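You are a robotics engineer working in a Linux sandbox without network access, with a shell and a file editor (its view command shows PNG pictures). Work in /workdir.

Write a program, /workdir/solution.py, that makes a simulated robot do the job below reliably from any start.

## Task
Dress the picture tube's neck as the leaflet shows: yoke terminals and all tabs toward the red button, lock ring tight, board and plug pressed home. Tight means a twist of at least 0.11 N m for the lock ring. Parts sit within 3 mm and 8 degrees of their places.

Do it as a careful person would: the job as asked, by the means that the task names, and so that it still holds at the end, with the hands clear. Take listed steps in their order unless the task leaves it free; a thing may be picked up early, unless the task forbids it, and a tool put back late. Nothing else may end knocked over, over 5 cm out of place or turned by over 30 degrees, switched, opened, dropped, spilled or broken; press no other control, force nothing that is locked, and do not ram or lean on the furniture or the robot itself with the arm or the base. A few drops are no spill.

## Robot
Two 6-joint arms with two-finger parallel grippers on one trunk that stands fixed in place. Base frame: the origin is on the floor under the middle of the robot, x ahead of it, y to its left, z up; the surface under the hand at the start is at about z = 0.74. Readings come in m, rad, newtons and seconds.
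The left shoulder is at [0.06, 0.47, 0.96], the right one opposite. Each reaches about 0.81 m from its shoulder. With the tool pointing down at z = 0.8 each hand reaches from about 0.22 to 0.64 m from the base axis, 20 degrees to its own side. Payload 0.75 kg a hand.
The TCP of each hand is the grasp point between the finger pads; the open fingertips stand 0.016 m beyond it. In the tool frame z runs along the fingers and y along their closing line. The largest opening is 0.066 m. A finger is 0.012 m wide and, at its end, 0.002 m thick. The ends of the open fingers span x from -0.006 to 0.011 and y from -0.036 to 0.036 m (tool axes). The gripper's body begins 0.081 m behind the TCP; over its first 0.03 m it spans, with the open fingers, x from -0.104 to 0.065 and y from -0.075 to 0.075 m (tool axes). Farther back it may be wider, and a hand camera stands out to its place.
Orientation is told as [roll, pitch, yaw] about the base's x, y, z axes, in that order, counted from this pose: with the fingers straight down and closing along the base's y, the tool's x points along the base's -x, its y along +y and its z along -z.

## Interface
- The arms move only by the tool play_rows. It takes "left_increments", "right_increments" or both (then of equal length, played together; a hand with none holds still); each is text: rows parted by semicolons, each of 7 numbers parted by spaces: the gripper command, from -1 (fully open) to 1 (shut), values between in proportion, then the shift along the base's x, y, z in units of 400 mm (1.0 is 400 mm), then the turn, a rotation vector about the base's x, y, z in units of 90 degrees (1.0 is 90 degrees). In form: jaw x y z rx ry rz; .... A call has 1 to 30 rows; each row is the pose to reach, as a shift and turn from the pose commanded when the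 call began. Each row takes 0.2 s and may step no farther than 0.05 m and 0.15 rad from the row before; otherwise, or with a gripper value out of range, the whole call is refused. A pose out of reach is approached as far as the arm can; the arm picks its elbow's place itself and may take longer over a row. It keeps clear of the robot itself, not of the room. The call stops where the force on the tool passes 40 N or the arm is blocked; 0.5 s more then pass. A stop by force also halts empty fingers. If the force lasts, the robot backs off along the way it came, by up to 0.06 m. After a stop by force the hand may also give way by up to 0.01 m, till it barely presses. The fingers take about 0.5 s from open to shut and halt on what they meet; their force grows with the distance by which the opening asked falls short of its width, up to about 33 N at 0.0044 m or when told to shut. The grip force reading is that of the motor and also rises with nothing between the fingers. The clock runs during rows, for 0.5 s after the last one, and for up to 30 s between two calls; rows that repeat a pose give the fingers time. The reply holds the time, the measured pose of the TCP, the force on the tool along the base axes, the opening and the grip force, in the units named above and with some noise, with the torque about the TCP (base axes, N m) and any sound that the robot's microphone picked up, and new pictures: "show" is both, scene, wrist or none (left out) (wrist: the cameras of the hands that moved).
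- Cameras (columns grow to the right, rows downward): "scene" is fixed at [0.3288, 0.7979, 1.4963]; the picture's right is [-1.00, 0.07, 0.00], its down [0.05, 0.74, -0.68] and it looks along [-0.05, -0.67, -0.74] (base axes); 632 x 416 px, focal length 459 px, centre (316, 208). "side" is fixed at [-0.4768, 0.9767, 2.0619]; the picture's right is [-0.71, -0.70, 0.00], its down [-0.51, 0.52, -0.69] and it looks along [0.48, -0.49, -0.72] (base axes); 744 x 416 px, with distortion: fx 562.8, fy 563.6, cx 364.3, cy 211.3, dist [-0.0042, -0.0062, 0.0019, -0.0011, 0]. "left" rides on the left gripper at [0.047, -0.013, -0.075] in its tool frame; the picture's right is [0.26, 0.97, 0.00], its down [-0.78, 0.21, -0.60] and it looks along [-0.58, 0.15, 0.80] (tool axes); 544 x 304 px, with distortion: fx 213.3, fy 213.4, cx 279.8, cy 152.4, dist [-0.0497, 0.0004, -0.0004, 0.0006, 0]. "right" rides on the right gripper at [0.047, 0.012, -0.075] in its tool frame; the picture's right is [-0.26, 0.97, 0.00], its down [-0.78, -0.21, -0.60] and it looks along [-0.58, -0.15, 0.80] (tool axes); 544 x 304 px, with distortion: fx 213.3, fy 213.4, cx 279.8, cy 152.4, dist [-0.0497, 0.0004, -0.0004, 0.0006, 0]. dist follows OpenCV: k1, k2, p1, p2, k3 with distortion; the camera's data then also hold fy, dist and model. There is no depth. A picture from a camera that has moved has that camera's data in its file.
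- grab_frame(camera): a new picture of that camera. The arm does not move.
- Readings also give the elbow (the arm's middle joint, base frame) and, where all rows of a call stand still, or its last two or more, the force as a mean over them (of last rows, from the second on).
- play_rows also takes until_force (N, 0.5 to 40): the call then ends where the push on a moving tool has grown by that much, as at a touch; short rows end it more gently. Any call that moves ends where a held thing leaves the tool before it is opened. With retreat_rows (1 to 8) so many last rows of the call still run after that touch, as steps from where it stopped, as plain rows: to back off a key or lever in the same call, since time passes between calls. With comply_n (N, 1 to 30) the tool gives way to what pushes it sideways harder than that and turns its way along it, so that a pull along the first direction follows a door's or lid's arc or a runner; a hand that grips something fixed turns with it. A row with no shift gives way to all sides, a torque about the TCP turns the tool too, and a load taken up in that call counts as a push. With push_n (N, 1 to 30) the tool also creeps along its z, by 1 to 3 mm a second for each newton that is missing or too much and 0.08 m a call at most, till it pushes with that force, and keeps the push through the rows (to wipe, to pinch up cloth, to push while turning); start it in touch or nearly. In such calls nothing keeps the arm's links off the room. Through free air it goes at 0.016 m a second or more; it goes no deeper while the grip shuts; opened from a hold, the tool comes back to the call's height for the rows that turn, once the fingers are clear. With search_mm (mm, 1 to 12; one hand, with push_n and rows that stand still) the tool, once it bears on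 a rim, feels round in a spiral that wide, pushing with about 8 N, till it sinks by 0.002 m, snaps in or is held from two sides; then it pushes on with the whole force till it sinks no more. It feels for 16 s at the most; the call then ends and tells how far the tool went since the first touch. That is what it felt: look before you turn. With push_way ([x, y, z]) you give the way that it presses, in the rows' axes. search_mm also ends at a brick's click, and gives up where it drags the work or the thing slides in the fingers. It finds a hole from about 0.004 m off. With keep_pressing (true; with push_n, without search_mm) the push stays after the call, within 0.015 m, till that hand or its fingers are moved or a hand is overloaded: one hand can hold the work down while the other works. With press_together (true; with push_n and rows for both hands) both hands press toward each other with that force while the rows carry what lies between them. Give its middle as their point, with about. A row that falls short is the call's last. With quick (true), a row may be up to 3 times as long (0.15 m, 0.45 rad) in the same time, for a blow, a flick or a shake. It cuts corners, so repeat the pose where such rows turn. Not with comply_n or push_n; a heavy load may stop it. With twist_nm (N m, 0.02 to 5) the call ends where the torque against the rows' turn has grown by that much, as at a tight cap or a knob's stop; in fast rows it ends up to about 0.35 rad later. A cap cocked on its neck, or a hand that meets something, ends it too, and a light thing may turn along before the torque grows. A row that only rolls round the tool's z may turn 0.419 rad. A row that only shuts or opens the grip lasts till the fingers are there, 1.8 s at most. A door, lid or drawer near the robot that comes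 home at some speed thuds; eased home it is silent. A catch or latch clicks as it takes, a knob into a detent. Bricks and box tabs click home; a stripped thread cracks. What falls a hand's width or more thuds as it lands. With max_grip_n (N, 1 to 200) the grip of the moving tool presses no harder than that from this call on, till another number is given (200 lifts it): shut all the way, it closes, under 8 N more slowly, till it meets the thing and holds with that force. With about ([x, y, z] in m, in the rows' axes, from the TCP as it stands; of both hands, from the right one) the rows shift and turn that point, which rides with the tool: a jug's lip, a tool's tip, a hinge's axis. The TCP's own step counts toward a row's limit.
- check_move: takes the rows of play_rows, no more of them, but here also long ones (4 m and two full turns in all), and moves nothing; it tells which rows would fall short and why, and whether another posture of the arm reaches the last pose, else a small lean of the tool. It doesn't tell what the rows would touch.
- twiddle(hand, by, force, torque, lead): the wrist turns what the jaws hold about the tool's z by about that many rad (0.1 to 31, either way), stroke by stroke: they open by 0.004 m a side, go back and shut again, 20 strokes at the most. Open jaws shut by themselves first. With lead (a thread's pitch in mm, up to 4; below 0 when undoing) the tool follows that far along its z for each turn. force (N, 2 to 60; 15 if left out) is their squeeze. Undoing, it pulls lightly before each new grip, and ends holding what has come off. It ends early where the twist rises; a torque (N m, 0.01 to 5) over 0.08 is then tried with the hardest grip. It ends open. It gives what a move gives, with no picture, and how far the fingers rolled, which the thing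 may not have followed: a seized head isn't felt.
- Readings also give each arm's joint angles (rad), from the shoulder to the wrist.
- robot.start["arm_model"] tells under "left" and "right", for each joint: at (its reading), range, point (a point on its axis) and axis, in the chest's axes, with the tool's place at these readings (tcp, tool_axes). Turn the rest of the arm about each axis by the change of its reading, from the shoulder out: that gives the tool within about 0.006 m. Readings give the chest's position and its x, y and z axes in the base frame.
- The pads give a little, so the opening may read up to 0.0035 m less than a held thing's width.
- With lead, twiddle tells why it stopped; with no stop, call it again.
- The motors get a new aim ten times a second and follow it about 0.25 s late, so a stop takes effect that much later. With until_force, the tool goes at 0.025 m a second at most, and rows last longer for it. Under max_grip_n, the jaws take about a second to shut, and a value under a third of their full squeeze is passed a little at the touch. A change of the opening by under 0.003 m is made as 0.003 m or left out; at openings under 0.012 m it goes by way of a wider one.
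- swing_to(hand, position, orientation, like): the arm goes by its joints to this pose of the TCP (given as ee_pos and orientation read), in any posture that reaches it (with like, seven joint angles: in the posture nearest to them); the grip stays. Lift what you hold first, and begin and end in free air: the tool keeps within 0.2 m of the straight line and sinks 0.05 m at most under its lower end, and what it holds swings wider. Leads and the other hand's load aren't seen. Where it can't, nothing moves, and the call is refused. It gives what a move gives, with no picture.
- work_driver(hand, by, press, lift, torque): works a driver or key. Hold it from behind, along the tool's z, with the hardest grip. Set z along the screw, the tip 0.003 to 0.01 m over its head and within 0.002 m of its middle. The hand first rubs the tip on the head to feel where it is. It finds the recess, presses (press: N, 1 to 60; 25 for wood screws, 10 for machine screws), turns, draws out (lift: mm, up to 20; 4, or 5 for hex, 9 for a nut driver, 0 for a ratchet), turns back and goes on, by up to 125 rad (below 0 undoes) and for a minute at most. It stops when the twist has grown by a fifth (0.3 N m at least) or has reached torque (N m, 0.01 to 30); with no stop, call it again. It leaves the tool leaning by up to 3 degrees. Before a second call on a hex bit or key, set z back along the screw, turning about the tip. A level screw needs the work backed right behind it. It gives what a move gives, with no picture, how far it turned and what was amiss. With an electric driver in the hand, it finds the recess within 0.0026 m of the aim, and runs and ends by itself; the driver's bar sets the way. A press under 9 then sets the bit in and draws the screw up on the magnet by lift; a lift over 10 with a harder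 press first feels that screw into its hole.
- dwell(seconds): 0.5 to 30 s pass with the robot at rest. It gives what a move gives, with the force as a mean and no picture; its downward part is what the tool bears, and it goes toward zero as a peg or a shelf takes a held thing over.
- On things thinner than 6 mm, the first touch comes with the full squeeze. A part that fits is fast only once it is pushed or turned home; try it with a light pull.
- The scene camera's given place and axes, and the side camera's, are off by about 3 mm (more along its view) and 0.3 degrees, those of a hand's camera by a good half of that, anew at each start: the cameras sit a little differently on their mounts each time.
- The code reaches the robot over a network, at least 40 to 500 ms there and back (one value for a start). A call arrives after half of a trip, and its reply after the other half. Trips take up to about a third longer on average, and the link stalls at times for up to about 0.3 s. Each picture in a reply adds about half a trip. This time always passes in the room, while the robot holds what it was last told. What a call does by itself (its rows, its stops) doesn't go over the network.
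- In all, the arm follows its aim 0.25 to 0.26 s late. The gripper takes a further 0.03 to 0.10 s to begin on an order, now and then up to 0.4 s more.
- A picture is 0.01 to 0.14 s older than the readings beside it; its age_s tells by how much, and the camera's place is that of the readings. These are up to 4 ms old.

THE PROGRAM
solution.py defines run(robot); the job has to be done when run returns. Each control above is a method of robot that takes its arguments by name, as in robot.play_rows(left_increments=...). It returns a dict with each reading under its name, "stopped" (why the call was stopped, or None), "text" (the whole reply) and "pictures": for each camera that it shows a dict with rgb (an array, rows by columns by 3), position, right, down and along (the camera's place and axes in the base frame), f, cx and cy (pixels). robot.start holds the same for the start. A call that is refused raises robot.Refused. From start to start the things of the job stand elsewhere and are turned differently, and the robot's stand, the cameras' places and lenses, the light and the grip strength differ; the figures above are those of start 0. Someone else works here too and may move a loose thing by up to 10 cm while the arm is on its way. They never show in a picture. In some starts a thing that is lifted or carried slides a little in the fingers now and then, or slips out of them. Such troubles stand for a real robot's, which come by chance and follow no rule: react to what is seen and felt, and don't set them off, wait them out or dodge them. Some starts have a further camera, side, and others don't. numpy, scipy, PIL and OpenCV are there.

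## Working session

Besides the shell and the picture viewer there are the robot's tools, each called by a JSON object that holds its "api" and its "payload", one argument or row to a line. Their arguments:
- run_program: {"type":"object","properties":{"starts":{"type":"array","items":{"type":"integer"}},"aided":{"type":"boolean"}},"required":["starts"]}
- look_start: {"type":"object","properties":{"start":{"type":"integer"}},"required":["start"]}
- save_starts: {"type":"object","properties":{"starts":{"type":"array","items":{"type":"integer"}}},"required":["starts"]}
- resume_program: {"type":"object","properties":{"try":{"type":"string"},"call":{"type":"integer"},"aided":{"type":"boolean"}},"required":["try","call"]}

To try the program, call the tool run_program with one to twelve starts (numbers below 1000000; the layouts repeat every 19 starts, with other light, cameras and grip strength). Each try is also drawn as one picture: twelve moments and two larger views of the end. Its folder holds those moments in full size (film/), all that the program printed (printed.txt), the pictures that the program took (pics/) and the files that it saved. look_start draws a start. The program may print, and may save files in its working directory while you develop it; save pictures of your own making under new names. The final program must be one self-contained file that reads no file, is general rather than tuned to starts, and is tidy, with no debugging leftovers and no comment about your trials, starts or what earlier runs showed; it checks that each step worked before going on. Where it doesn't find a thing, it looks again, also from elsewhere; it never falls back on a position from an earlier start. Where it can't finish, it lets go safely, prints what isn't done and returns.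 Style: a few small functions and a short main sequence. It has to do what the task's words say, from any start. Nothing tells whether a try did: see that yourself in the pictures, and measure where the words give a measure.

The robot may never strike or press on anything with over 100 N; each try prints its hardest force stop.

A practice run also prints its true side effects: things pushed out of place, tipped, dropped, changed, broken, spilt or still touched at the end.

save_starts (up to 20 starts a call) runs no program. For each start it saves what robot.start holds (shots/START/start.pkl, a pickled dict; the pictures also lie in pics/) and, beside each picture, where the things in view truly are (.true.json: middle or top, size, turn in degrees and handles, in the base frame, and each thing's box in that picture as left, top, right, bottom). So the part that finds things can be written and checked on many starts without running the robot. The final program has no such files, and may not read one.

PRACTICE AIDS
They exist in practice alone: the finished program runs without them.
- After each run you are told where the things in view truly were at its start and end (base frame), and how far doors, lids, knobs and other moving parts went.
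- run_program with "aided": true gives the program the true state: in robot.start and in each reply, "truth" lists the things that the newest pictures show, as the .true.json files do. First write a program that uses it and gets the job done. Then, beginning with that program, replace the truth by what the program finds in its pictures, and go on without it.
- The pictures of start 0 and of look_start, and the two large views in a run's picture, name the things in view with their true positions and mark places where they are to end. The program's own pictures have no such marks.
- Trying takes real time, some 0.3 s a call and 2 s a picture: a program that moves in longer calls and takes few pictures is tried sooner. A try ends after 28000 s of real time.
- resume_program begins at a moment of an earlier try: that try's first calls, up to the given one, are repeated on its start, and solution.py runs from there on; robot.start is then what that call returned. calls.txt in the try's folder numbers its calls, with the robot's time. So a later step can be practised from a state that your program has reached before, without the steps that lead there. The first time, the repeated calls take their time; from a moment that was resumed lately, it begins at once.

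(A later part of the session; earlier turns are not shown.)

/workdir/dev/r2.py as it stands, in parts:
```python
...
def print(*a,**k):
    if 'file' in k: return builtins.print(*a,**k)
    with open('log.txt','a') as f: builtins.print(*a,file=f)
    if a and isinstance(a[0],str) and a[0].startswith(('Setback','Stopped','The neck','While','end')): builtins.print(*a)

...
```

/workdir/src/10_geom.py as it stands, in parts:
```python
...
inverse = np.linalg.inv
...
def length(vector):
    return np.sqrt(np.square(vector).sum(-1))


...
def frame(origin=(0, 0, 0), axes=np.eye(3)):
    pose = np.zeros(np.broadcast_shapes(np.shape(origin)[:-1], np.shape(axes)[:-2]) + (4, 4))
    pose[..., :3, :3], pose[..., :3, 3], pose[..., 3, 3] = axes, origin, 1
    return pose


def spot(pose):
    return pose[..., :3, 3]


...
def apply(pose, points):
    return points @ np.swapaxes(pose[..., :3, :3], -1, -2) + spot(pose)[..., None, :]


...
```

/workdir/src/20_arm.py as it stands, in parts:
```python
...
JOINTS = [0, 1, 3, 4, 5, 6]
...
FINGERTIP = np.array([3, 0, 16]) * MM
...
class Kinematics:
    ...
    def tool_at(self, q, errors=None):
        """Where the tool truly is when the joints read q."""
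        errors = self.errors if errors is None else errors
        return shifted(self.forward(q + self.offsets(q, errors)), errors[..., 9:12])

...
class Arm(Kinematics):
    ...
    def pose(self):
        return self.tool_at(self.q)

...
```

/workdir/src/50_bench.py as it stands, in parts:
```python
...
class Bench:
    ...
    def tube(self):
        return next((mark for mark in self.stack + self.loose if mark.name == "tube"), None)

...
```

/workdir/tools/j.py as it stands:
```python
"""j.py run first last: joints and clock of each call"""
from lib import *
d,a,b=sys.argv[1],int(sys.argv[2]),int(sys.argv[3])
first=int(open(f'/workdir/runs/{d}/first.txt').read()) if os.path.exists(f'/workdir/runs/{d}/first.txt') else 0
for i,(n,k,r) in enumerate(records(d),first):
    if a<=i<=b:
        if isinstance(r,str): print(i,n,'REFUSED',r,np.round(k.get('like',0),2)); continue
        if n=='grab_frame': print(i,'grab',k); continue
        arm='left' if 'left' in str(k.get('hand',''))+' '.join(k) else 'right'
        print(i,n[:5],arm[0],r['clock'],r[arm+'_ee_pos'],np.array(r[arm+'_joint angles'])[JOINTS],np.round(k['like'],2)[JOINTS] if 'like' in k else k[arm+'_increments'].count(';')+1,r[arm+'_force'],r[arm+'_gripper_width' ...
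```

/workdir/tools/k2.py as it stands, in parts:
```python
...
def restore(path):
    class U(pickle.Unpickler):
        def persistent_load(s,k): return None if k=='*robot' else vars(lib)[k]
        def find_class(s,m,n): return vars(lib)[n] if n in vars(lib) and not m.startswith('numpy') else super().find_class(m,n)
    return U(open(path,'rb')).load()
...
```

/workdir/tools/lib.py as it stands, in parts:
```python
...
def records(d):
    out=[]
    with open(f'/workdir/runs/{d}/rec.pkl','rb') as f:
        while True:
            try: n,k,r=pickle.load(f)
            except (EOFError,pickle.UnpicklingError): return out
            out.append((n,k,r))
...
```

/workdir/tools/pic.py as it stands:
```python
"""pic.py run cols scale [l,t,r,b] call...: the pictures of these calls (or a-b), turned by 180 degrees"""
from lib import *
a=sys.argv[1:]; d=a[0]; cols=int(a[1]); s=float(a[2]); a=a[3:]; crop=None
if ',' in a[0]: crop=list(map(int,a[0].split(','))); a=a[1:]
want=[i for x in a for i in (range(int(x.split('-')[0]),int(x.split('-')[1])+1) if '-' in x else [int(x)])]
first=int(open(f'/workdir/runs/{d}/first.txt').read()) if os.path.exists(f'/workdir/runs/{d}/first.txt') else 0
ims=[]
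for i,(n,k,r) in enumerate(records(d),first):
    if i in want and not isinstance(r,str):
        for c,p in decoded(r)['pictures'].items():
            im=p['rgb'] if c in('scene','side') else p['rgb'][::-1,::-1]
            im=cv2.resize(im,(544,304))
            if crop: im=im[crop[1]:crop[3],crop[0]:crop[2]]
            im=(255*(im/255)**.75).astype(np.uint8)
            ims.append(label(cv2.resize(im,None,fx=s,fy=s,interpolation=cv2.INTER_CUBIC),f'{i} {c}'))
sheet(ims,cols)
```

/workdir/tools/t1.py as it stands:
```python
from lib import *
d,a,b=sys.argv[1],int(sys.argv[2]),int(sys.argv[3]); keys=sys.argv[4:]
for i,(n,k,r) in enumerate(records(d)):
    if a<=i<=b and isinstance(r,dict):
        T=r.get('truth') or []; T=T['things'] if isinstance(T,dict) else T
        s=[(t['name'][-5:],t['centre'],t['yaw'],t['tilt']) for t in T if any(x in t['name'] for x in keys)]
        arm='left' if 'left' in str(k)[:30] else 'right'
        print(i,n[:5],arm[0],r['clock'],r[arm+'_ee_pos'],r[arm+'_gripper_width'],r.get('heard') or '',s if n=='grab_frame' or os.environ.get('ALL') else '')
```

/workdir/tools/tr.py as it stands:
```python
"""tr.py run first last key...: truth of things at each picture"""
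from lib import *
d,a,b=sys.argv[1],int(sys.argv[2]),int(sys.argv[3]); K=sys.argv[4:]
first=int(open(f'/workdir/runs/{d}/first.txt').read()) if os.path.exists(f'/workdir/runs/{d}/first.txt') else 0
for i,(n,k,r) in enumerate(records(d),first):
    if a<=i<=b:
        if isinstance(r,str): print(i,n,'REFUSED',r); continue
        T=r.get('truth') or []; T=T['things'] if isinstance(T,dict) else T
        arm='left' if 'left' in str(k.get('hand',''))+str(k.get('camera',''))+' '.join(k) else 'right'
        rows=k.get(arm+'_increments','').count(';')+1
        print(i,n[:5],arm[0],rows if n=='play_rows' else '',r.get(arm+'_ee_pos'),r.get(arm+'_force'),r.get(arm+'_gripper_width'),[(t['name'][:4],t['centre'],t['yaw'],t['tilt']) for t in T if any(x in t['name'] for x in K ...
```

```bash
cd /workdir/tools; rm t1.py; python3 tr.py 052_start116 660 720 plug board | grep -v REFUSED | cut -c1-230; python3 pic.py 052_start116 4 2 170,60,370,240 663 667 670 674 677 685 689 718
```

```text
660 play_ r 11 [0.3129, -0.2685, 0.8066] [1.6, -0.6, -2.4] 0.0188 [('neck', [0.375, 0.1, 0.935], -90.0, 0), ('spar', [0.303, -0.272, 0.787], 98.0, 90)]  
661 grab_ r  None None None [('neck', [0.375, 0.1, 0.935], -90.0, 0), ('spar', [0.303, -0.272, 0.787], 98.0, 90)]  
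662 swing r  [0.3451, 0.0685, 1.1588] [-2.1, -14.5, -6.1] 0.0188 [('neck', [0.375, 0.1, 0.935], -90.0, 0), ('spar', [0.371, 0.069, 1.148], 90.0, 18), ('tube', [0.44, 0.1, 0.752], -90.0, 0)]  
663 swing r  [0.3515, 0.1004, 0.9771] [-2.3, -12.1, -0.4] 0.0188 [('neck', [0.375, 0.1, 0.935], -90.0, 0), ('spar', [0.376, 0.099, 0.966], 90.0, 2), ('tube', [0.44, 0.1, 0.752], -90.0, 0)]  
664 play_ r 4 [0.3515, 0.1009, 0.9715] [2.9, 11.2, 1.0] 0.0188 [('neck', [0.375, 0.1, 0.935], -90.0, 0), ('spar', [0.376, 0.099, 0.961], 90.0, 2), ('tube', [0.44, 0.1, 0.752], -90.0, 0)]  
665 play_ r 4 [0.3523, 0.1016, 0.9734] [2.4, 11.8, -0.7] 0.0188 [('neck', [0.375, 0.1, 0.935], -90.0, 0), ('spar', [0.377, 0.1, 0.963], 90.0, 1), ('tube', [0.44, 0.1, 0.752], -90.0, 0)]  
666 grab_ r  None None None [('neck', [0.375, 0.1, 0.935], -90.0, 0), ('spar', [0.377, 0.1, 0.961], 90.0, 1), ('tube', [0.44, 0.1, 0.752], -90.0, 0)]  
667 play_ r 4 [0.3523, 0.1015, 0.9746] [-1.4, -6.7, -1.4] 0.0188 [('neck', [0.375, 0.1, 0.935], -90.0, 0), ('spar', [0.377, 0.1, 0.964], 90.0, 1), ('tube', [0.44, 0.1, 0.752], -90.0, 0)]  
668 grab_ r  None None None [('neck', [0.375, 0.1, 0.935], -90.0, 0), ('spar', [0.377, 0.1, 0.964], 90.0, 1), ('tube', [0.44, 0.1, 0.752], -90.0, 0)]  
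669 play_ r 4 [0.3528, 0.1015, 0.9693] [-2.0, -9.7, -1.8] 0.0188 [('neck', [0.375, 0.1, 0.935], -90.0, 0), ('spar', [0.377, 0.1, 0.959], 90.0, 0), ('tube', [0.44, 0.1, 0.752], -90.0, 0)]  
670 play_ r 4 [0.3532, 0.102, 0.9692] [0.7, 2.6, 0.4] 0.0188 [('neck', [0.375, 0.1, 0.935], -90.0, 0), ('spar', [0.378, 0.1, 0.959], 90.0, 0), ('tube', [0.44, 0.1, 0.752], -90.0, 0)]  
671 grab_ r  None None None [('neck', [0.375, 0.1, 0.935], -90.0, 0), ('spar', [0.378, 0.1, 0.959], 90.0, 0), ('tube', [0.44, 0.1, 0.752], -90.0, 0)]  
672 play_ r 3 [0.3429, 0.1041, 0.9589] [-1.5, -11.1, -0.9] 0.0188 [('neck', [0.375, 0.1, 0.935], -90.0, 0), ('spar', [0.373, 0.103, 0.959], 89.0, 46), ('tube', [0.44, 0.1, 0.752], -90.0, 0)] stopped in row 3 (right hand): it sank 
673 swing r  [0.3429, 0.1042, 0.9601] [-0.1, -1.1, -0.2] 0.0188 [('neck', [0.375, 0.1, 0.935], -90.0, 0), ('spar', [0.373, 0.103, 0.96], 89.0, 46), ('tube', [0.44, 0.1, 0.752], -90.0, 0)]  
674 grab_ r  None None None [('neck', [0.375, 0.1, 0.935], -90.0, 0), ('spar', [0.373, 0.103, 0.96], 89.0, 46), ('tube', [0.44, 0.1, 0.752], -90.0, 0)]  
675 play_ r 8 [0.3428, 0.1039, 0.9741] [-1.8, -9.7, -1.1] 0.0188 [('neck', [0.375, 0.1, 0.935], -90.0, 0), ('spar', [0.373, 0.102, 0.974], 89.0, 46), ('tube', [0.44, 0.1, 0.752], -90.0, 0)]  
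676 grab_ r  None None None [('neck', [0.375, 0.1, 0.935], -90.0, 0), ('spar', [0.373, 0.102, 0.974], 89.0, 46), ('tube', [0.44, 0.1, 0.752], -90.0, 0)]  
677 play_ r 5 [0.3498, 0.101, 0.9658] [-1.5, -9.4, -0.8] 0.0188 [('neck', [0.375, 0.1, 0.935], -90.0, 0), ('spar', [0.38, 0.098, 0.964], 87.0, 43), ('tube', [0.44, 0.1, 0.752], -90.0, 0)]  
678 play_ r 4 [0.3498, 0.1026, 0.9669] [0.0, -2.3, -1.2] 0.0188 [('neck', [0.375, 0.1, 0.935], -90.0, 0), ('spar', [0.38, 0.1, 0.965], 87.0, 43), ('tube', [0.44, 0.1, 0.752], -90.0, 0)]  
679 play_ r 4 [0.3515, 0.1021, 0.9681] [0.4, 1.8, 0.0] 0.0188 [('neck', [0.375, 0.1, 0.935], -90.0, 0), ('spar', [0.382, 0.1, 0.966], 87.0, 43), ('tube', [0.44, 0.1, 0.752], -90.0, 0)]  
680 play_ r 4 [0.3506, 0.1031, 0.9673] [0.2, 4.5, -0.5] 0.0188 [('neck', [0.375, 0.1, 0.935], -90.0, 0), ('spar', [0.381, 0.101, 0.965], 87.0, 43), ('tube', [0.44, 0.1, 0.752], -90.0, 0)]  
681 play_ r 4 [0.3504, 0.1016, 0.9665] [-2.2, -9.6, -1.8] 0.0188 [('neck', [0.375, 0.1, 0.935], -90.0, 0), ('spar', [0.381, 0.099, 0.964], 87.0, 42), ('tube', [0.44, 0.1, 0.752], -90.0, 0)]  
682 grab_ r  None None None [('neck', [0.375, 0.1, 0.935], -90.0, 0), ('spar', [0.381, 0.099, 0.965], 87.0, 42), ('tube', [0.44, 0.1, 0.752], -90.0, 0)]  
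683 play_ r 4 [0.3504, 0.1036, 0.9665] [1.9, 5.7, -1.0] 0.0188 [('neck', [0.375, 0.1, 0.935], -90.0, 0), ('spar', [0.381, 0.101, 0.964], 87.0, 43), ('tube', [0.44, 0.1, 0.752], -90.0, 0)]  
684 play_ r 4 [0.3501, 0.1032, 0.9695] [-2.4, -11.6, -0.7] 0.0188 [('neck', [0.375, 0.1, 0.935], -90.0, 0), ('spar', [0.38, 0.101, 0.967], 87.0, 43), ('tube', [0.44, 0.1, 0.752], -90.0, 0)]  
685 play_ r 4 [0.3507, 0.1027, 0.9668] [-0.4, -6.0, -2.5] 0.0188 [('neck', [0.375, 0.1, 0.935], -90.0, 0), ('spar', [0.381, 0.1, 0.965], 87.0, 43), ('tube', [0.44, 0.1, 0.752], -90.0, 0)]  
686 grab_ r  None None None [('neck', [0.375, 0.1, 0.935], -90.0, 0), ('spar', [0.381, 0.1, 0.965], 87.0, 43), ('tube', [0.44, 0.1, 0.752], -90.0, 0)]  
687 play_ r 3 [0.3472, 0.1052, 0.9446] [-1.5, -9.1, -0.4] 0.0188 [('neck', [0.375, 0.1, 0.935], -90.0, 0), ('spar', [0.377, 0.103, 0.953], 86.0, 91), ('tube', [0.44, 0.1, 0.752], -90.0, 0)] stopped in row 3 (right hand): it sank a
688 swing r  [0.3472, 0.1057, 0.9466] [1.2, 3.6, -0.6] 0.0188 [('neck', [0.375, 0.1, 0.935], -90.0, 0), ('spar', [0.377, 0.104, 0.955], 86.0, 91), ('tube', [0.44, 0.1, 0.752], -90.0, 0)]  
689 grab_ r  None None None [('neck', [0.375, 0.1, 0.935], -90.0, 0), ('spar', [0.377, 0.104, 0.954], 87.0, 91), ('tube', [0.44, 0.1, 0.752], -90.0, 0)]  
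690 play_ r 4 [0.3474, 0.1063, 0.9442] [-0.6, 0.7, 7.3] 0.0188 [('neck', [0.375, 0.1, 0.935], -90.0, 0), ('spar', [0.377, 0.104, 0.953], 87.0, 91), ('tube', [0.44, 0.1, 0.752], -90.0, 0)]  
691 play_ r 4 [0.3476, 0.1064, 0.9439] [-1.7, -5.4, 10.2] 0.0188 [('neck', [0.375, 0.1, 0.935], -90.0, 0), ('spar', [0.377, 0.104, 0.953], 87.0, 92), ('tube', [0.44, 0.1, 0.752], -90.0, 0)]  
692 play_ r 4 [0.3476, 0.1064, 0.9438] [-1.2, 2.7, 13.1] 0.0188 [('neck', [0.375, 0.1, 0.935], -90.0, 0), ('spar', [0.377, 0.104, 0.953], 87.0, 92), ('tube', [0.44, 0.1, 0.752], -90.0, 0)]  
693 play_ r 4 [0.3477, 0.1065, 0.9438] [-2.3, -3.3, 14.5] 0.0188 [('neck', [0.375, 0.1, 0.935], -90.0, 0), ('spar', [0.377, 0.105, 0.953], 87.0, 92), ('tube', [0.44, 0.1, 0.752], -90.0, 0)]  
694 play_ r 4 [0.3478, 0.1065, 0.9436] [-2.3, -7.1, 16.8] 0.0188 [('neck', [0.375, 0.1, 0.935], -90.0, 0), ('spar', [0.377, 0.105, 0.954], 87.0, 93), ('tube', [0.44, 0.1, 0.752], -90.0, 0)]  
695 play_ r 4 [0.3474, 0.1064, 0.9427] [-2.3, -7.8, 18.9] 0.0188 [('neck', [0.375, 0.1, 0.935], -90.0, 0), ('spar', [0.376, 0.105, 0.955], 87.0, 101), ('tube', [0.44, 0.1, 0.752], -90.0, 0)]  
706 swing r  [0.3468, 0.1043, 0.9764] [0.3, 2.1, -2.6] 0.0188 [('neck', [0.375, 0.1, 0.935], -90.0, 0), ('spar', [0.376, 0.102, 0.986], 86.0, 97), ('tube', [0.44, 0.1, 0.752], -90.0, 0)]  
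707 play_ r 4 [0.3495, 0.102, 0.9691] [-0.9, -8.7, -1.6] 0.0188 [('neck', [0.375, 0.1, 0.935], -90.0, 0), ('spar', [0.379, 0.099, 0.979], 86.0, 97), ('tube', [0.44, 0.1, 0.752], -90.0, 0)]  
708 grab_ r  None None None [('neck', [0.375, 0.1, 0.935], -90.0, 0), ('spar', [0.379, 0.099, 0.979], 86.0, 97), ('tube', [0.44, 0.1, 0.752], -90.0, 0)]  
709 play_ r 4 [0.3459, 0.1014, 0.9681] [-2.1, -8.1, -1.7] 0.0188 [('neck', [0.375, 0.1, 0.935], -90.0, 0), ('spar', [0.375, 0.099, 0.978], 87.0, 97), ('tube', [0.44, 0.1, 0.752], -90.0, 0)]  
710 play_ r 4 [0.3458, 0.1028, 0.9691] [1.2, 6.7, 0.5] 0.0188 [('neck', [0.375, 0.1, 0.935], -90.0, 0), ('spar', [0.375, 0.101, 0.979], 87.0, 97), ('tube', [0.44, 0.1, 0.752], -90.0, 0)]  
711 play_ r 4 [0.3459, 0.1015, 0.965] [-2.0, -7.0, -2.2] 0.0188 [('neck', [0.375, 0.1, 0.935], -90.0, 0), ('spar', [0.375, 0.099, 0.975], 86.0, 97), ('tube', [0.44, 0.1, 0.752], -90.0, 0)]  
712 play_ r 4 [0.3458, 0.1025, 0.9641] [0.3, 1.5, -1.3] 0.0188 [('neck', [0.375, 0.1, 0.935], -90.0, 0), ('spar', [0.375, 0.1, 0.974], 87.0, 97), ('tube', [0.44, 0.1, 0.752], -90.0, 0)]  
713 grab_ r  None None None [('neck', [0.375, 0.1, 0.935], -90.0, 0), ('spar', [0.375, 0.1, 0.974], 87.0, 97), ('tube', [0.44, 0.1, 0.752], -90.0, 0)]  
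714 play_ r 4 [0.3441, 0.1011, 0.9602] [0.0, -2.5, -0.5] 0.0188 [('neck', [0.375, 0.1, 0.935], -90.0, 0), ('spar', [0.374, 0.099, 0.97], 87.0, 97), ('tube', [0.44, 0.1, 0.752], -90.0, 0)]  
715 grab_ r  None None None [('neck', [0.375, 0.1, 0.935], -90.0, 0), ('spar', [0.374, 0.099, 0.97], 87.0, 97), ('tube', [0.44, 0.1, 0.752], -90.0, 0)]  
716 play_ r 3 [0.3435, 0.0994, 0.943] [-0.3, -7.2, 8.2] 0.0188 [('neck', [0.375, 0.1, 0.935], -90.0, 0), ('spar', [0.373, 0.097, 0.954], 87.0, 99), ('tube', [0.44, 0.1, 0.752], -90.0, 0)]  
717 swing r  [0.3435, 0.0994, 0.9433] [-0.3, -3.3, 0.1] 0.0188 [('neck', [0.375, 0.1, 0.935], -90.0, 0), ('spar', [0.373, 0.097, 0.954], 87.0, 99), ('tube', [0.44, 0.1, 0.752], -90.0, 0)]  
718 grab_ r  None None None [('neck', [0.375, 0.1, 0.935], -90.0, 0), ('spar', [0.373, 0.097, 0.954], 87.0, 99), ('tube', [0.44, 0.1, 0.752], -90.0, 0)]  
719 play_ r 4 [0.3435, 0.0994, 0.9428] [0.1, -2.6, 7.2] 0.0188 [('neck', [0.375, 0.1, 0.935], -90.0, 0), ('spar', [0.373, 0.098, 0.954], 87.0, 100), ('tube', [0.44, 0.1, 0.752], -90.0, 0)]  
720 play_ r 4 [0.3436, 0.0995, 0.9425] [0.2, 7.0, 11.5] 0.0188 [('neck', [0.375, 0.1, 0.935], -90.0, 0), ('spar', [0.373, 0.098, 0.954], 87.0, 101), ('tube', [0.44, 0.1, 0.752], -90.0, 0)]  
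```

View /workdir/v/a.png

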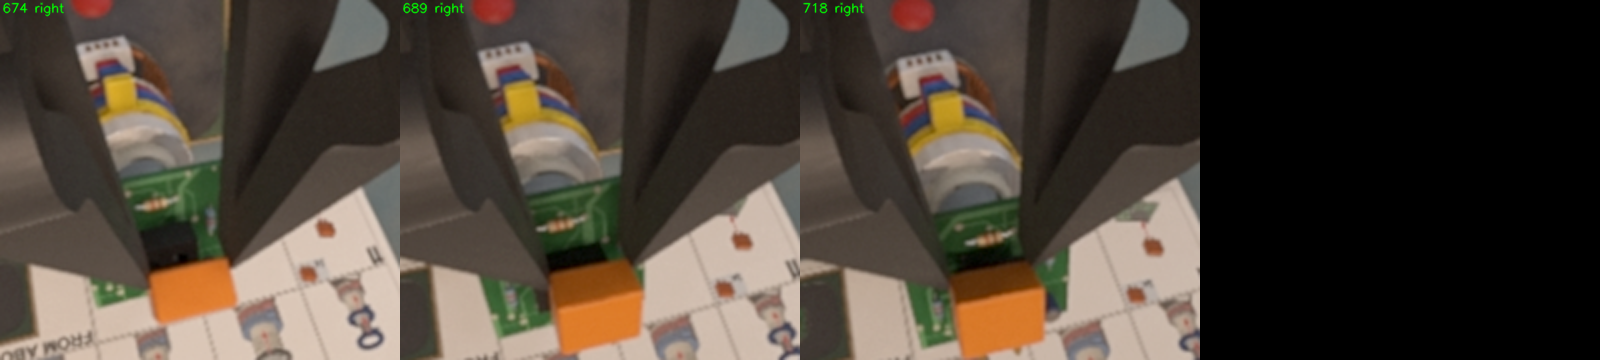

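```bash
cd /workdir/tools; grep -l "left the tool\|slipped out" ../runs/0[3-5]*/log.txt ../runs/0[3-5]*/printed.txt | sed 's/.*runs.//'; python3 tr.py 052_start123 726 736 "neck b" | cut -c1-200;  python3 tr.py 052_start112 745 755 "neck b" | cut -c1-200; python3 tr.py 052_start116 72 82 cush | cut -c1-200; python3 j.py 052_start123 730 735;python3 j.py 052_start112 750 754; python3 j.py 052_start116 75 80; ls ../runs | tail -32 | tr '\n' ' '
```

```text
048_start103/log.txt
048_start104/log.txt
052_start112/log.txt
052_start116/log.txt
052_start123/log.txt
032_start3/printed.txt
048_start103/printed.txt
048_start104/printed.txt
052_start112/printed.txt
052_start116/printed.txt
052_start123/printed.txt
726 play_ r 6 [0.4309, -0.1455, 0.7816] [0.2, -0.1, -1.9] 0.0257 [('neck', [0.433, -0.144, 0.76], 80.0, 0)]  
727 play_ r 4 [0.4331, -0.1436, 0.7829] [-0.7, -0.8, -1.0] 0.0257 [('neck', [0.433, -0.144, 0.76], 80.0, 0)]  
728 play_ r 4 [0.4314, -0.1449, 0.7821] [2.6, 3.7, -1.8] 0.0257 [('neck', [0.433, -0.144, 0.76], 80.0, 0)]  
729 play_ r 4 [0.4324, -0.1446, 0.7825] [0.8, 0.8, -1.3] 0.0257 [('neck', [0.433, -0.144, 0.76], 80.0, 0)]  
730 play_ r 3 [0.4327, -0.1452, 0.7829] [-0.8, -2.0, 0.3] 0.0115 [('neck', [0.433, -0.144, 0.761], 81.0, 1)]  
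731 play_ r 11 [0.4349, -0.1413, 0.829] [1.9, 2.4, -0.2] 0.0115 [('neck', [0.435, -0.14, 0.805], 81.0, 1)]  
732 grab_ r  None None None [('neck', [0.435, -0.14, 0.805], 81.0, 1)]  
733 swing r  [0.4793, -0.0975, 0.9443] [-0.2, -0.4, -3.2] 0.0115 [('neck', [0.485, -0.092, 0.921], 82.0, 18)]  
734 swing r  [0.4742, -0.0839, 0.9711] [11.9, 10.6, 1.2] 0.0 [('neck', [0.483, -0.057, 0.761], 92.0, 179)] stopped (right hand): the held thing left the tool; the commanded pose is now the measured on
735 swing r  [0.4884, -0.1029, 0.8952] [-0.8, -0.9, 2.0] 0.0 [('neck', [0.483, -0.057, 0.761], 92.0, 179)]  
736 grab_ r  None None None [('neck', [0.483, -0.057, 0.761], 92.0, 179)]  
745 play_ l 6 [0.2672, 0.055, 0.7797] [-1.6, 0.0, -1.6] 0.0255 [('neck', [0.267, 0.049, 0.76], 30.0, 0)]  
746 play_ l 4 [0.2681, 0.0538, 0.7824] [-2.5, 3.5, -0.1] 0.0255 [('neck', [0.267, 0.049, 0.76], 30.0, 0)]  
747 play_ l 4 [0.269, 0.053, 0.7794] [2.8, -4.2, -1.2] 0.0255 [('neck', [0.267, 0.049, 0.76], 30.0, 0)]  
748 play_ l 4 [0.2684, 0.0519, 0.7814] [1.8, -3.7, -1.2] 0.0255 [('neck', [0.267, 0.049, 0.76], 30.0, 0)]  
749 play_ l 4 [0.2691, 0.0541, 0.7814] [2.0, -2.5, -0.9] 0.0255 [('neck', [0.267, 0.049, 0.76], 30.0, 0)]  
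750 play_ l 3 [0.2688, 0.0537, 0.7815] [0.5, -1.9, -0.2] 0.0112 [('neck', [0.267, 0.049, 0.761], 30.0, 0)]  
751 play_ l 11 [0.2717, 0.0582, 0.8264] [-1.7, 2.6, -0.1] 0.0112 [('neck', [0.269, 0.053, 0.806], 30.0, 0)]  
752 grab_ l  None None None [('neck', [0.269, 0.053, 0.806], 30.0, 0)]  
753 swing l  [0.3468, 0.0763, 0.9698] [0.9, -0.6, 3.6] 0.0 [('neck', [0.324, 0.069, 0.765], -171.0, 46)] stopped (left hand): the held thing left the tool; the commanded pose is now the measured one t
754 swing l  [0.3102, 0.0556, 0.902] [-5.1, 8.8, -1.1] 0.0 [('neck', [0.324, 0.069, 0.765], -171.0, 46)]  
755 grab_ l  None None None [('neck', [0.324, 0.069, 0.765], -171.0, 46)]  
72 play_ l 5 [0.2925, 0.259, 0.767] [2.9, -1.2, -3.0] 0.0661 [('rubb', [0.285, 0.26, 0.759], -90.0, 0)]  
73 play_ l 4 [0.2905, 0.2582, 0.7676] [0.6, -0.7, -2.0] 0.0661 [('rubb', [0.285, 0.26, 0.759], -90.0, 0)]  
74 play_ l 3 [0.2904, 0.2583, 0.7678] [0.2, -0.7, -0.2] 0.0473 [('rubb', [0.285, 0.259, 0.759], -90.0, 0)]  
75 play_ l 11 [0.3057, 0.268, 0.8059] [2.1, -1.5, -1.9] 0.0473 [('rubb', [0.301, 0.269, 0.797], -90.0, 0)]  
76 grab_ l  None None None [('rubb', [0.301, 0.269, 0.797], -90.0, 0)]  
77 swing l  [0.3353, 0.2572, 0.9013] [1.9, -1.0, -3.3] 0.0473 [('rubb', [0.333, 0.257, 0.889], -91.0, 17)]  
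78 swing l  [0.3701, 0.1061, 1.0458] [1.0, 0.9, -4.5] 0.0473 [('rubb', [0.369, 0.103, 1.028], -46.0, 9)]  
79 swing l  [0.3769, 0.1011, 0.9781] [0.1, 0.4, 2.8] 0.0467 [('rubb', [0.375, 0.101, 0.821], -42.0, 0)]  thud
80 play_ l 4 [0.3772, 0.1025, 0.9699] [-1.8, 0.6, -0.6] 0.0467 [('rubb', [0.375, 0.101, 0.821], -42.0, 0)]  
81 grab_ l  None None None [('rubb', [0.375, 0.101, 0.821], -42.0, 0)]  
82 play_ l 3 [0.3777, 0.1023, 0.9702] [0.8, -0.5, 0.0] 0.0 [('rubb', [0.375, 0.101, 0.821], -42.0, 0)]  
730 play_ r 1294.4 [0.4327, -0.1452, 0.7829] [ 0.76  0.79  1.31 -0.12  1.16  2.48] 3 [-0.8, -2.0, 0.3] 0.0115  
731 play_ r 1297.3 [0.4349, -0.1413, 0.829] [ 0.77  0.72  1.26 -0.12  1.26  2.47] 11 [1.9, 2.4, -0.2] 0.0115  
732 grab {'camera': 'right'}
733 swing r 1299.8 [0.4793, -0.0975, 0.9443] [ 0.77  0.62  1.06 -0.12  1.27  2.47] [ 0.77  0.58  1.04 -0.12  1.26  2.47] [-0.2, -0.4, -3.2] 0.0115  
734 swing r 1301.5 [0.4742, -0.0839, 0.9711] [ 0.75  0.69  0.82 -0.01  1.48  1.84] [ 0.82  0.58  0.67  0.06  1.59 -0.69] [11.9, 10.6, 1.2] 0.0 stopped (right hand): the held thing left the tool; the comm thud
735 swing r 1303.2 [0.4884, -0.1029, 0.8952] [0.57 0.81 0.9  0.4  1.43 1.51] [0.57 0.81 0.89 0.41 1.42 1.5 ] [-0.8, -0.9, 2.0] 0.0  
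750 play_ l 1476.1 [0.2688, 0.0537, 0.7815] [ 1.06  0.67  1.54  0.12  0.98 -1.67] 3 [0.5, -1.9, -0.2] 0.0112  
751 play_ l 1479.1 [0.2717, 0.0582, 0.8264] [ 1.06  0.58  1.52  0.1   1.09 -1.66] 11 [-1.7, 2.6, -0.1] 0.0112  
752 grab {'camera': 'left'}
753 swing l 1484.0 [0.3468, 0.0763, 0.9698] [0.94 0.4  1.32 0.01 1.33 0.87] [ 0.91  0.39  1.   -0.15  1.69  2.32] [0.9, -0.6, 3.6] 0.0 stopped (left hand): the held thing left the tool; the comma thud
754 swing l 1485.9 [0.3102, 0.0556, 0.902] [ 1.05  0.54  1.32 -0.05  1.33  1.82] [ 1.05  0.53  1.3  -0.05  1.33  1.83] [-5.1, 8.8, -1.1] 0.0  
75 play_ l 145.4 [0.3057, 0.268, 0.8059] [ 0.36  0.48  2.01  0.59  1.16 -2.57] 11 [2.1, -1.5, -1.9] 0.0473  
76 grab {'camera': 'left'}
77 swing l 148.1 [0.3353, 0.2572, 0.9013] [ 0.36  0.18  2.    0.59  1.17 -2.56] [ 0.36  0.15  2.    0.59  1.17 -2.57] [1.9, -1.0, -3.3] 0.0473  
78 swing l 149.7 [0.3701, 0.1061, 1.0458] [ 0.61  0.13  1.66  0.79  1.04 -1.52] [ 0.61  0.1   1.64  0.8   1.03 -1.51] [1.0, 0.9, -4.5] 0.0473  
79 swing l 150.7 [0.3769, 0.1011, 0.9781] [ 0.61  0.27  1.66  0.79  1.04 -1.51] [ 0.61  0.27  1.65  0.79  1.04 -1.51] [0.1, 0.4, 2.8] 0.0467  thud
80 play_ l 152.1 [0.3772, 0.1025, 0.9699] [ 0.61  0.28  1.67  0.79  1.02 -1.52] 4 [-1.8, 0.6, -0.6] 0.0467  
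042_start7 043_start4 044_start1 044_start4 044_start7 045_start1 046_start4 047_start0 047_start10 047_start12 047_start14 047_start5 047_start6 048_start100 048_start101 048_start103 048_start104 048_start105 048_start107 049_start100 049_start105 049_start110 050_start107 051_start103 051_start104 051_start106 052_start111 052_start112 052_start113 052_start116 052_start123 052_start127 
```

```bash
cd /workdir/tools; cat > sl.py <<'E'
"""slides of held things in the tool frame, from truth"""
from lib import *
for d in sys.argv[1:]:
    d=d.split('/')[-1]
    try: R=records(d)
    except Exception: continue
    cps=sorted(glob.glob(f'/workdir/runs/{d}/cp_*.pkl'),key=lambda f:int(f.split('_')[-1][:-4]))
    try: b=restore(cps[-1],None)
    except Exception as e: print(d,'no cp'); continue
    out=[]
    for arm in b.arms:
        cur=None
        for i,(n,k,r) in enumerate(R):
            if isinstance(r,str) or arm.name+'_joint angles' not in r: continue
            T=r.get('truth') or []; T=T['things'] if isinstance(T,dict) else T
            P=arm.tool_at(np.array(r[arm.name+'_joint angles'])[JOINTS]); tip=spot(P@frame(FINGERTIP))
            T=[t for t in T if length(np.array(t['centre'])-tip)<.045 and 'tube' not in t['name']]
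            w=r[arm.name+'_gripper_width']; f=r[arm.name+'_gripper_force']
            holding=(f>10 and w>.005) or abs(w-.047)<.0008
            if holding and cur is None and T and tip[2]<.85:
                t=min(T,key=lambda t:length(np.array(t['centre'])-tip)); cur=[i,t['name'],[]]
            if cur and holding:
                t=[t for t in T if t['name']==cur[1]]
                if t and not (tip[2]<.945 and length(tip[:2]-b.tube.pose[:2,3])<.03):
                    t=min(t,key=lambda t:length(np.array(t['centre'])-tip)); cur[2].append((i,apply(inverse(P),np.array([t['centre']]))[0]*1e3))
            if cur and not holding:
                if len(cur[2])>2:
                    p=np.array([x[1] for x in cur[2]]); e=p-p[0]; j=length(e[:,[0,2]]).argmax()
                    out.append((cur[0],cur[1],length(e[j,[0,2]]),e[j],cur[2][j][0]))
                cur=None
    print(d,len(out),' | '.join('%d %s %s@%d'%(o[0],o[1][:6],o[3].round(0).astype(int),o[4]) for o in sorted(out,key=lambda o:o[0]) if o[2]>2.2))
E
python3 sl.py ../runs/044* ../runs/047* ../runs/048* ../runs/05[12]*
```

```text
044_start1 2 106 deflec [-8 -1  1]@157 | 176 magnet [-9  0  1]@179
044_start4 14 137 magnet [2 2 0]@140 | 179 magnet [-2  5  3]@182 | 305 magnet [ 5  1 -1]@308 | 341 magnet [-3  0  0]@344 | 373 spacer [ 5  1 -1]@376 | 448 magnet [-2  1  2]@453 | 509 lock r [-2 -3 -1]@512 | 749 neck b [-3 -3 -1]@756 | 835 spark  [-4  0  1]@838
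044_start7 7 106 deflec [ 6  3 -1]@111 | 152 magnet [-4 -6  0]@155 | 230 spacer [-3 -6  0]@234
047_start0 17 143 rubber [  4 -11  -2]@148 | 170 deflec [-9 -3  1]@180 | 206 magnet [ 3 12 -1]@209 | 237 magnet [-10  -2   0]@244 | 268 magnet [9 8 0]@273 | 303 spacer [13  3 -2]@306 | 345 magnet [ 3  1 -2]@348 | 380 magnet [-4  3 -1]@383 | 412 spacer [-9 -3  2]@415 | 451 magnet [-3  1  0]@454 | 487 magnet [ 4 10 -1]@492 | 557 lock r [-8 -9  2]@561 | 765 neck b [-3  0  1]@768 | 837 spark  [-4 -9 -1]@843 | 898 spark  [ 7  5 -1]@904 | 1013 spark  [-6 -9  1]@1022
047_start10 2 143 rubber [-2  7  7]@148
047_start12 10 112 deflec [ 2  1 -1]@118 | 149 magnet [-3  1  0]@152 | 188 magnet [ 6 -9 -1]@192 | 226 spacer [-5 10  0]@229 | 256 magnet [ 4  1 -2]@259 | 289 magnet [-2 -1 -1]@294 | 323 magnet [-2  0 -3]@326 | 352 spacer [-3 -6  2]@355 | 383 magnet [  7 -12  -3]@386
047_start14 15 111 deflec [-9 -6  1]@123 | 152 magnet [ 5  8 -1]@155 | 189 magnet [-5  0  0]@195 | 216 magnet [ 1  9 -2]@219 | 342 spacer [-6 -2  1]@345 | 377 magnet [ 2  0 -1]@380 | 457 spacer [-10  -5   0]@460 | 491 magnet [-2 -1 -2]@494 | 527 magnet [ 4  6 -2]@530 | 599 lock r [ 3  1 -2]@603 | 811 neck b [-2  1 -2]@814 | 863 spark  [-2  1 -1]@871 | 904 spark  [-4 -6 -1]@920
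047_start5 9 192 magnet [ 6  0 -1]@195 | 230 spacer [ 9  4 -3]@233 | 304 magnet [5 0 0]@307 | 338 spacer [ 4 -4  0]@341 | 506 magnet [10  0 -3]@509
047_start6 9 120 deflec [7 5 1]@137 | 180 magnet [2 0 2]@183 | 209 magnet [-6  7  1]@212 | 258 spacer [-9  2  2]@261 | 295 magnet [-2 -1  2]@298 | 425 magnet [-7  9  3]@428
048_start100 15 80 rubber [ 1 -2  6]@87 | 111 deflec [ 4 -4 -1]@114 | 285 magnet [-4  0 -1]@288 | 330 spacer [ 3 -1 -1]@333 | 404 magnet [ 3 -2 -1]@407 | 780 neck b [4 1 1]@795
048_start101 14 83 rubber [-5  3  6]@90 | 117 deflec [-3  5  2]@133 | 155 magnet [3 1 2]@158 | 190 magnet [-6  1  2]@193 | 233 spacer [-4  2  1]@236 | 364 spacer [-8 -3  2]@368 | 407 magnet [-8  1  7]@410 | 493 lock r [-9  1 -1]@498 | 1171 neck b [-7  5  5]@1185 | 1233 spark  [ 3 -6  6]@1244 | 1335 spark  [-3  0  5]@1339
048_start103 2 83 rubber [-1  1  3]@87 | 121 rubber [ 4 -2  6]@124
048_start104 2 83 rubber [-3  3  0]@86
048_start105 14 85 rubber [-2  5  3]@94 | 153 rubber [-2  2  0]@158 | 181 deflec [ 7 -1 -3]@195 | 222 magnet [3 1 1]@225 | 268 magnet [ 5  5 -2]@271 | 308 spacer [ 6  3 -2]@311 | 352 magnet [ 3  1 -1]@355 | 390 magnet [-4  1  0]@393 | 486 magnet [3 5 1]@489 | 519 lock r [6 2 1]@527 | 797 neck b [2 1 2]@809 | 905 spark  [ 4  1 -2]@943
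048_start107 12 80 rubber [ 3 -4 -2]@85 | 148 magnet [-2  2  1]@151 | 189 magnet [ 6 -9 -2]@192 | 227 spacer [-7  8  0]@230 | 261 magnet [ 2  0 -1]@264 | 335 magnet [-2  1 -2]@338 | 367 spacer [-1 -4  2]@371 | 406 magnet [ 7 -9 -2]@409
051_start103 13 81 rubber [-10   0   6]@92 | 111 deflec [5 5 4]@128 | 151 magnet [-10  -5   4]@154 | 243 spacer [ -9 -11   2]@246 | 406 spacer [-8  2  3]@409 | 441 magnet [-12  -3   1]@444 | 708 neck b [ 3 -1  0]@711 | 760 spark  [ 2 -1  9]@769
051_start104 11 80 rubber [ 0 -1  7]@86 | 113 deflec [-3 -1  0]@129 | 151 magnet [-2  1  1]@154 | 323 magnet [1 0 6]@326 | 448 magnet [ 2 -2  0]@451
051_start106 14 103 deflec [-8 -3  2]@106 | 180 magnet [-5 -2  1]@183 | 229 spacer [ 6 -9  0]@232 | 266 magnet [-6  2  1]@269 | 336 magnet [ 6 -2 -4]@339 | 375 spacer [  7 -10  -1]@378 | 410 magnet [ 8 -8 -3]@414 | 450 magnet [-3 -2  1]@453 | 494 lock r [-3 -3 -2]@497 | 729 spark  [ 0 -3 -2]@734
052_start111 13 81 rubber [ 6 -1 -5]@86 | 125 deflec [-8 -4 -1]@132 | 241 magnet [12  1 -3]@244 | 280 spacer [5 6 0]@283 | 344 magnet [-4  1 -1]@347 | 380 spacer [12 -2 -3]@383 | 453 magnet [ 6  3 -1]@456 | 690 neck b [-5  3  6]@704 | 730 spark  [-7  0 -2]@749
052_start112 17 81 rubber [ 2 -2  8]@91 | 144 magnet [10  6 -2]@147 | 182 magnet [-9  6  1]@185 | 216 magnet [11 -1 -1]@220 | 254 spacer [10 -5 -2]@257 | 372 spacer [-11   0   1]@375 | 452 magnet [11  0 -2]@460 | 521 lock r [-11   4   1]@526 | 712 neck b [-6  4  5]@717 | 777 neck b [-4  6  4]@782 | 818 spark  [11 -2  1]@821 | 851 spark  [-7  1 -1]@866
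052_start113 13 116 deflec [10 -4 -3]@119 | 167 magnet [ 9 -1  2]@170 | 211 magnet [ 3  7 -2]@214 | 251 spacer [-10   6   2]@254 | 285 magnet [-3  1 -1]@288 | 319 magnet [-6 -2  2]@322 | 363 spacer [ 4 11 -1]@366 | 406 magnet [4 2 1]@409 | 697 neck b [2 3 2]@718 | 779 spark  [  6 -10   7]@785
052_start116 13 74 rubber [-3  0  3]@78 | 98 deflec [-5  7  2]@101 | 135 magnet [-7 -5  1]@138 | 167 magnet [-1 -1 -2]@173 | 208 spacer [-3 -7  1]@211 | 239 magnet [-3  0  1]@242 | 314 spacer [-2 -1  2]@317 | 355 magnet [ 2 -1  1]@358 | 391 magnet [-3 -7  2]@398 | 435 lock r [ 7  0 -2]@439 | 617 neck b [ 5 -1  7]@630 | 659 spark  [18  2  4]@819
052_start123 12 85 rubber [-2  0  6]@90 | 115 deflec [-6 -2  2]@120 | 161 magnet [-2  0  2]@164 | 238 spacer [ 5 -5 -1]@241 | 272 magnet [-2 -1  3]@275 | 418 magnet [ 5 -5 -1]@421 | 463 lock r [ 4 -4 -1]@467 | 730 neck b [0 0 2]@731
052_start127 13 82 rubber [-2  2  2]@87 | 237 spacer [-6  1  2]@240 | 281 magnet [ 4 -1 -1]@284 | 328 magnet [ 0 -1  2]@331 | 435 magnet [-5  1  1]@438 | 482 lock r [-5 -1  3]@486 | 744 spark  [0 6 4]@748
```

```bash
cd /workdir/tools; sed -i "s/if t and not (tip\[2\]<.945/if t and n=='play_rows' and not (tip[2]<.945/" sl.py; python3 sl.py ../runs/047* ../runs/048* ../runs/05[12]*; python3 tr.py 052_start111 686 712 "neck b" "picture"| cut -c1-200
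```

```text
047_start0 8 143 rubber [  4 -11  -2]@150 | 170 deflec [-9 -3  1]@180 | 237 magnet [-10  -2   0]@244 | 487 magnet [ 4 10 -1]@492 | 837 spark  [-4 -9 -1]@843 | 898 spark  [ 7  5 -1]@904 | 1013 spark  [-6 -9  1]@1022
047_start10 2 143 rubber [-3  7  7]@151
047_start12 2 112 deflec [ 2  1 -1]@118 | 289 magnet [-2 -1 -1]@294
047_start14 7 111 deflec [-9 -6  1]@123 | 189 magnet [-5  0  0]@195 | 527 magnet [ 4  6 -2]@533 | 599 lock r [ 3  1 -2]@610 | 863 spark  [-2  1 -1]@871 | 904 spark  [-4 -6 -1]@920
047_start5 1 
047_start6 1 120 deflec [7 5 1]@137
048_start100 6 80 rubber [ 1 -2  6]@87 | 111 deflec [ 4 -4 -1]@116 | 780 neck b [4 1 1]@795
048_start101 5 83 rubber [-5  3  6]@90 | 117 deflec [-3  5  2]@133 | 1171 neck b [-7  5  5]@1185 | 1233 spark  [ 3 -6  6]@1244 | 1335 spark  [-2  1  6]@1365
048_start103 1 83 rubber [-2  4  1]@93
048_start104 1 
048_start105 6 85 rubber [-2  5  3]@94 | 153 rubber [-2  2  0]@158 | 181 deflec [ 7 -1 -3]@195 | 519 lock r [6 2 1]@527 | 797 neck b [2 1 2]@809 | 905 spark  [ 4  1 -2]@943
048_start107 3 80 rubber [ 2 -4 -1]@87
051_start103 4 81 rubber [-10   0   6]@92 | 111 deflec [5 5 4]@128 | 708 neck b [2 0 1]@717 | 760 spark  [ 2 -1  9]@769
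051_start104 2 80 rubber [ 0 -1  7]@86 | 113 deflec [-3 -1  0]@129
051_start106 5 103 deflec [-8 -3  1]@112 | 729 spark  [ 0 -3 -2]@734
052_start111 4 81 rubber [ 5 -1 -5]@87 | 125 deflec [-8 -4 -1]@132 | 690 neck b [-5  3  6]@704 | 730 spark  [-7  0 -2]@749
052_start112 8 81 rubber [ 2 -2  8]@91 | 182 magnet [-8  5  2]@188 | 452 magnet [11  0 -2]@460 | 712 neck b [-7  4  4]@719 | 777 neck b [-4  6  4]@782 | 818 spark  [11 -3  1]@825 | 851 spark  [-7  1 -1]@866
052_start113 4 116 deflec [10 -3 -1]@135 | 697 neck b [2 3 2]@718 | 779 spark  [  1 -13   4]@796
052_start116 4 98 deflec [-4  7  3]@113 | 391 magnet [-3 -7  2]@398 | 617 neck b [ 5 -1  7]@630 | 659 spark  [18  2  4]@819
052_start123 2 85 rubber [-2  0  6]@90 | 115 deflec [-6 -2  1]@141
052_start127 3 744 spark  [0 4 4]@753
686 play_ r 4 [0.4601, -0.2081, 0.7808] [-0.9, -1.3, -1.9] 0.0258 [('neck', [0.459, -0.202, 0.76], 159.0, 0), ('pict', [0.375, 0.0, 0.841], -90.0, 0)]  
687 play_ r 4 [0.4615, -0.2073, 0.7808] [-1.0, -1.7, 0.5] 0.0258 [('neck', [0.459, -0.202, 0.76], 159.0, 0), ('pict', [0.375, 0.0, 0.841], -90.0, 0)]  
688 play_ r 4 [0.4611, -0.2068, 0.7806] [-2.8, -2.3, -0.4] 0.0258 [('neck', [0.459, -0.202, 0.761], 159.0, 0), ('pict', [0.375, 0.0, 0.841], -90.0, 0)]  
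689 play_ r 4 [0.4608, -0.2071, 0.7806] [0.2, 1.7, 0.2] 0.0258 [('neck', [0.459, -0.202, 0.76], 159.0, 0), ('pict', [0.375, 0.0, 0.841], -90.0, 0)]  
690 play_ r 3 [0.461, -0.2073, 0.7807] [0.7, 0.2, 1.0] 0.0116 [('neck', [0.459, -0.202, 0.761], 159.0, 1), ('pict', [0.375, 0.0, 0.841], -90.0, 0)]  
691 play_ r 11 [0.4578, -0.2051, 0.8245] [5.3, 3.8, -1.2] 0.0116 [('neck', [0.456, -0.2, 0.805], 158.0, 1), ('pict', [0.375, 0.0, 0.841], -90.0, 0)]  
692 grab_ r  None None None [('neck', [0.456, -0.2, 0.805], 158.0, 1), ('pict', [0.375, 0.0, 0.841], -90.0, 0)]  
693 swing r  [0.3697, -0.0117, 1.0686] [-7.6, -10.7, -6.0] 0.0112 [('neck', [0.372, -0.008, 1.044], -91.0, 9), ('pict', [0.375, 0.0, 0.841], -90.0, 0)]  
694 swing r  [0.3761, -0.0032, 0.9783] [-5.2, -5.4, 0.0] 0.0112 [('neck', [0.376, -0.002, 0.953], -91.0, 0), ('pict', [0.375, 0.0, 0.841], -90.0, 0)]  
695 play_ r 4 [0.3773, -0.0028, 0.9712] [-2.8, -2.8, -2.5] 0.0112 [('neck', [0.377, -0.002, 0.946], -91.0, 0), ('pict', [0.375, 0.0, 0.841], -90.0, 0)]  
696 play_ r 4 [0.3765, -0.0023, 0.9756] [0.8, 1.3, -0.7] 0.0112 [('neck', [0.376, -0.002, 0.951], -91.0, 1), ('pict', [0.375, 0.0, 0.841], -90.0, 0)]  
697 play_ r 4 [0.3765, -0.0016, 0.9732] [6.9, 9.8, 2.6] 0.0112 [('neck', [0.376, -0.001, 0.948], -91.0, 1), ('pict', [0.375, 0.0, 0.841], -90.0, 0)]  
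698 grab_ r  None None None [('neck', [0.376, -0.001, 0.948], -91.0, 1), ('pict', [0.375, 0.0, 0.841], -90.0, 0)]  
699 play_ r 4 [0.3754, -0.001, 0.9704] [-1.2, -2.5, -1.9] 0.0112 [('neck', [0.375, 0.0, 0.945], -90.0, 0), ('pict', [0.375, 0.0, 0.841], -90.0, 0)]  
700 play_ r 4 [0.3756, -0.0007, 0.9697] [-2.7, -2.5, -2.3] 0.0112 [('neck', [0.375, 0.0, 0.945], -90.0, 0), ('pict', [0.375, 0.0, 0.841], -90.0, 0)]  
701 play_ r 4 [0.3763, -0.0, 0.9756] [-8.8, -11.8, -3.5] 0.0112 [('neck', [0.376, 0.001, 0.951], -90.0, 0), ('pict', [0.375, 0.0, 0.841], -90.0, 0)]  
702 play_ r 4 [0.3763, -0.0004, 0.9731] [-7.5, -10.8, -2.8] 0.0112 [('neck', [0.376, 0.0, 0.948], -90.0, 1), ('pict', [0.375, 0.0, 0.841], -90.0, 0)]  
703 play_ r 4 [0.3763, -0.0001, 0.9718] [-8.0, -10.7, -3.6] 0.0112 [('neck', [0.376, 0.0, 0.947], -90.0, 1), ('pict', [0.375, 0.0, 0.841], -90.0, 0)]  
704 play_ r 4 [0.3763, 0.0002, 0.9723] [-9.1, -12.4, -4.0] 0.0112 [('neck', [0.376, 0.001, 0.947], -90.0, 1), ('pict', [0.375, 0.0, 0.841], -90.0, 0)]  
705 play_ r 4 [0.3765, 0.0006, 0.9702] [-8.2, -12.4, -3.5] 0.0112 [('neck', [0.376, 0.001, 0.945], -90.0, 1), ('pict', [0.375, 0.0, 0.841], -90.0, 0)]  
706 grab_ r  None None None [('neck', [0.376, 0.001, 0.945], -90.0, 1), ('pict', [0.375, 0.0, 0.841], -90.0, 0)]  
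707 play_ r 27 [0.3753, 0.0002, 0.9656] [-9.1, -12.6, -3.6] 0.0112 [('neck', [0.375, 0.0, 0.941], -90.0, 3), ('pict', [0.375, 0.0, 0.841], -90.0, 0)]  
708 play_ r 27 [0.3757, -0.0007, 0.9617] [-9.3, -12.7, -3.0] 0.0112 [('neck', [0.375, 0.0, 0.937], -90.0, 1), ('pict', [0.375, 0.0, 0.841], -90.0, 0)]  
709 grab_ r  None None None [('neck', [0.375, 0.0, 0.937], -90.0, 1), ('pict', [0.375, 0.0, 0.841], -90.0, 0)]  
710 play_ r 4 [0.3759, 0.0001, 0.9609] [4.5, 5.8, 9.8] 0.0112 [('neck', [0.375, 0.0, 0.936], -90.0, 1), ('pict', [0.375, 0.0, 0.841], -90.0, 0)]  
711 play_ r 4 [0.3758, -0.0007, 0.9593] [2.6, 3.8, 16.9] 0.0112 [('neck', [0.375, 0.0, 0.935], -90.0, 0), ('pict', [0.375, 0.0, 0.841], -90.0, 0)]  snap
712 play_ r 2 [0.3757, -0.0007, 0.9594] [-1.4, -0.6, 6.1] 0.0112 [('neck', [0.375, 0.0, 0.935], -90.0, 0), ('pict', [0.375, 0.0, 0.841], -90.0, 0)]  
```

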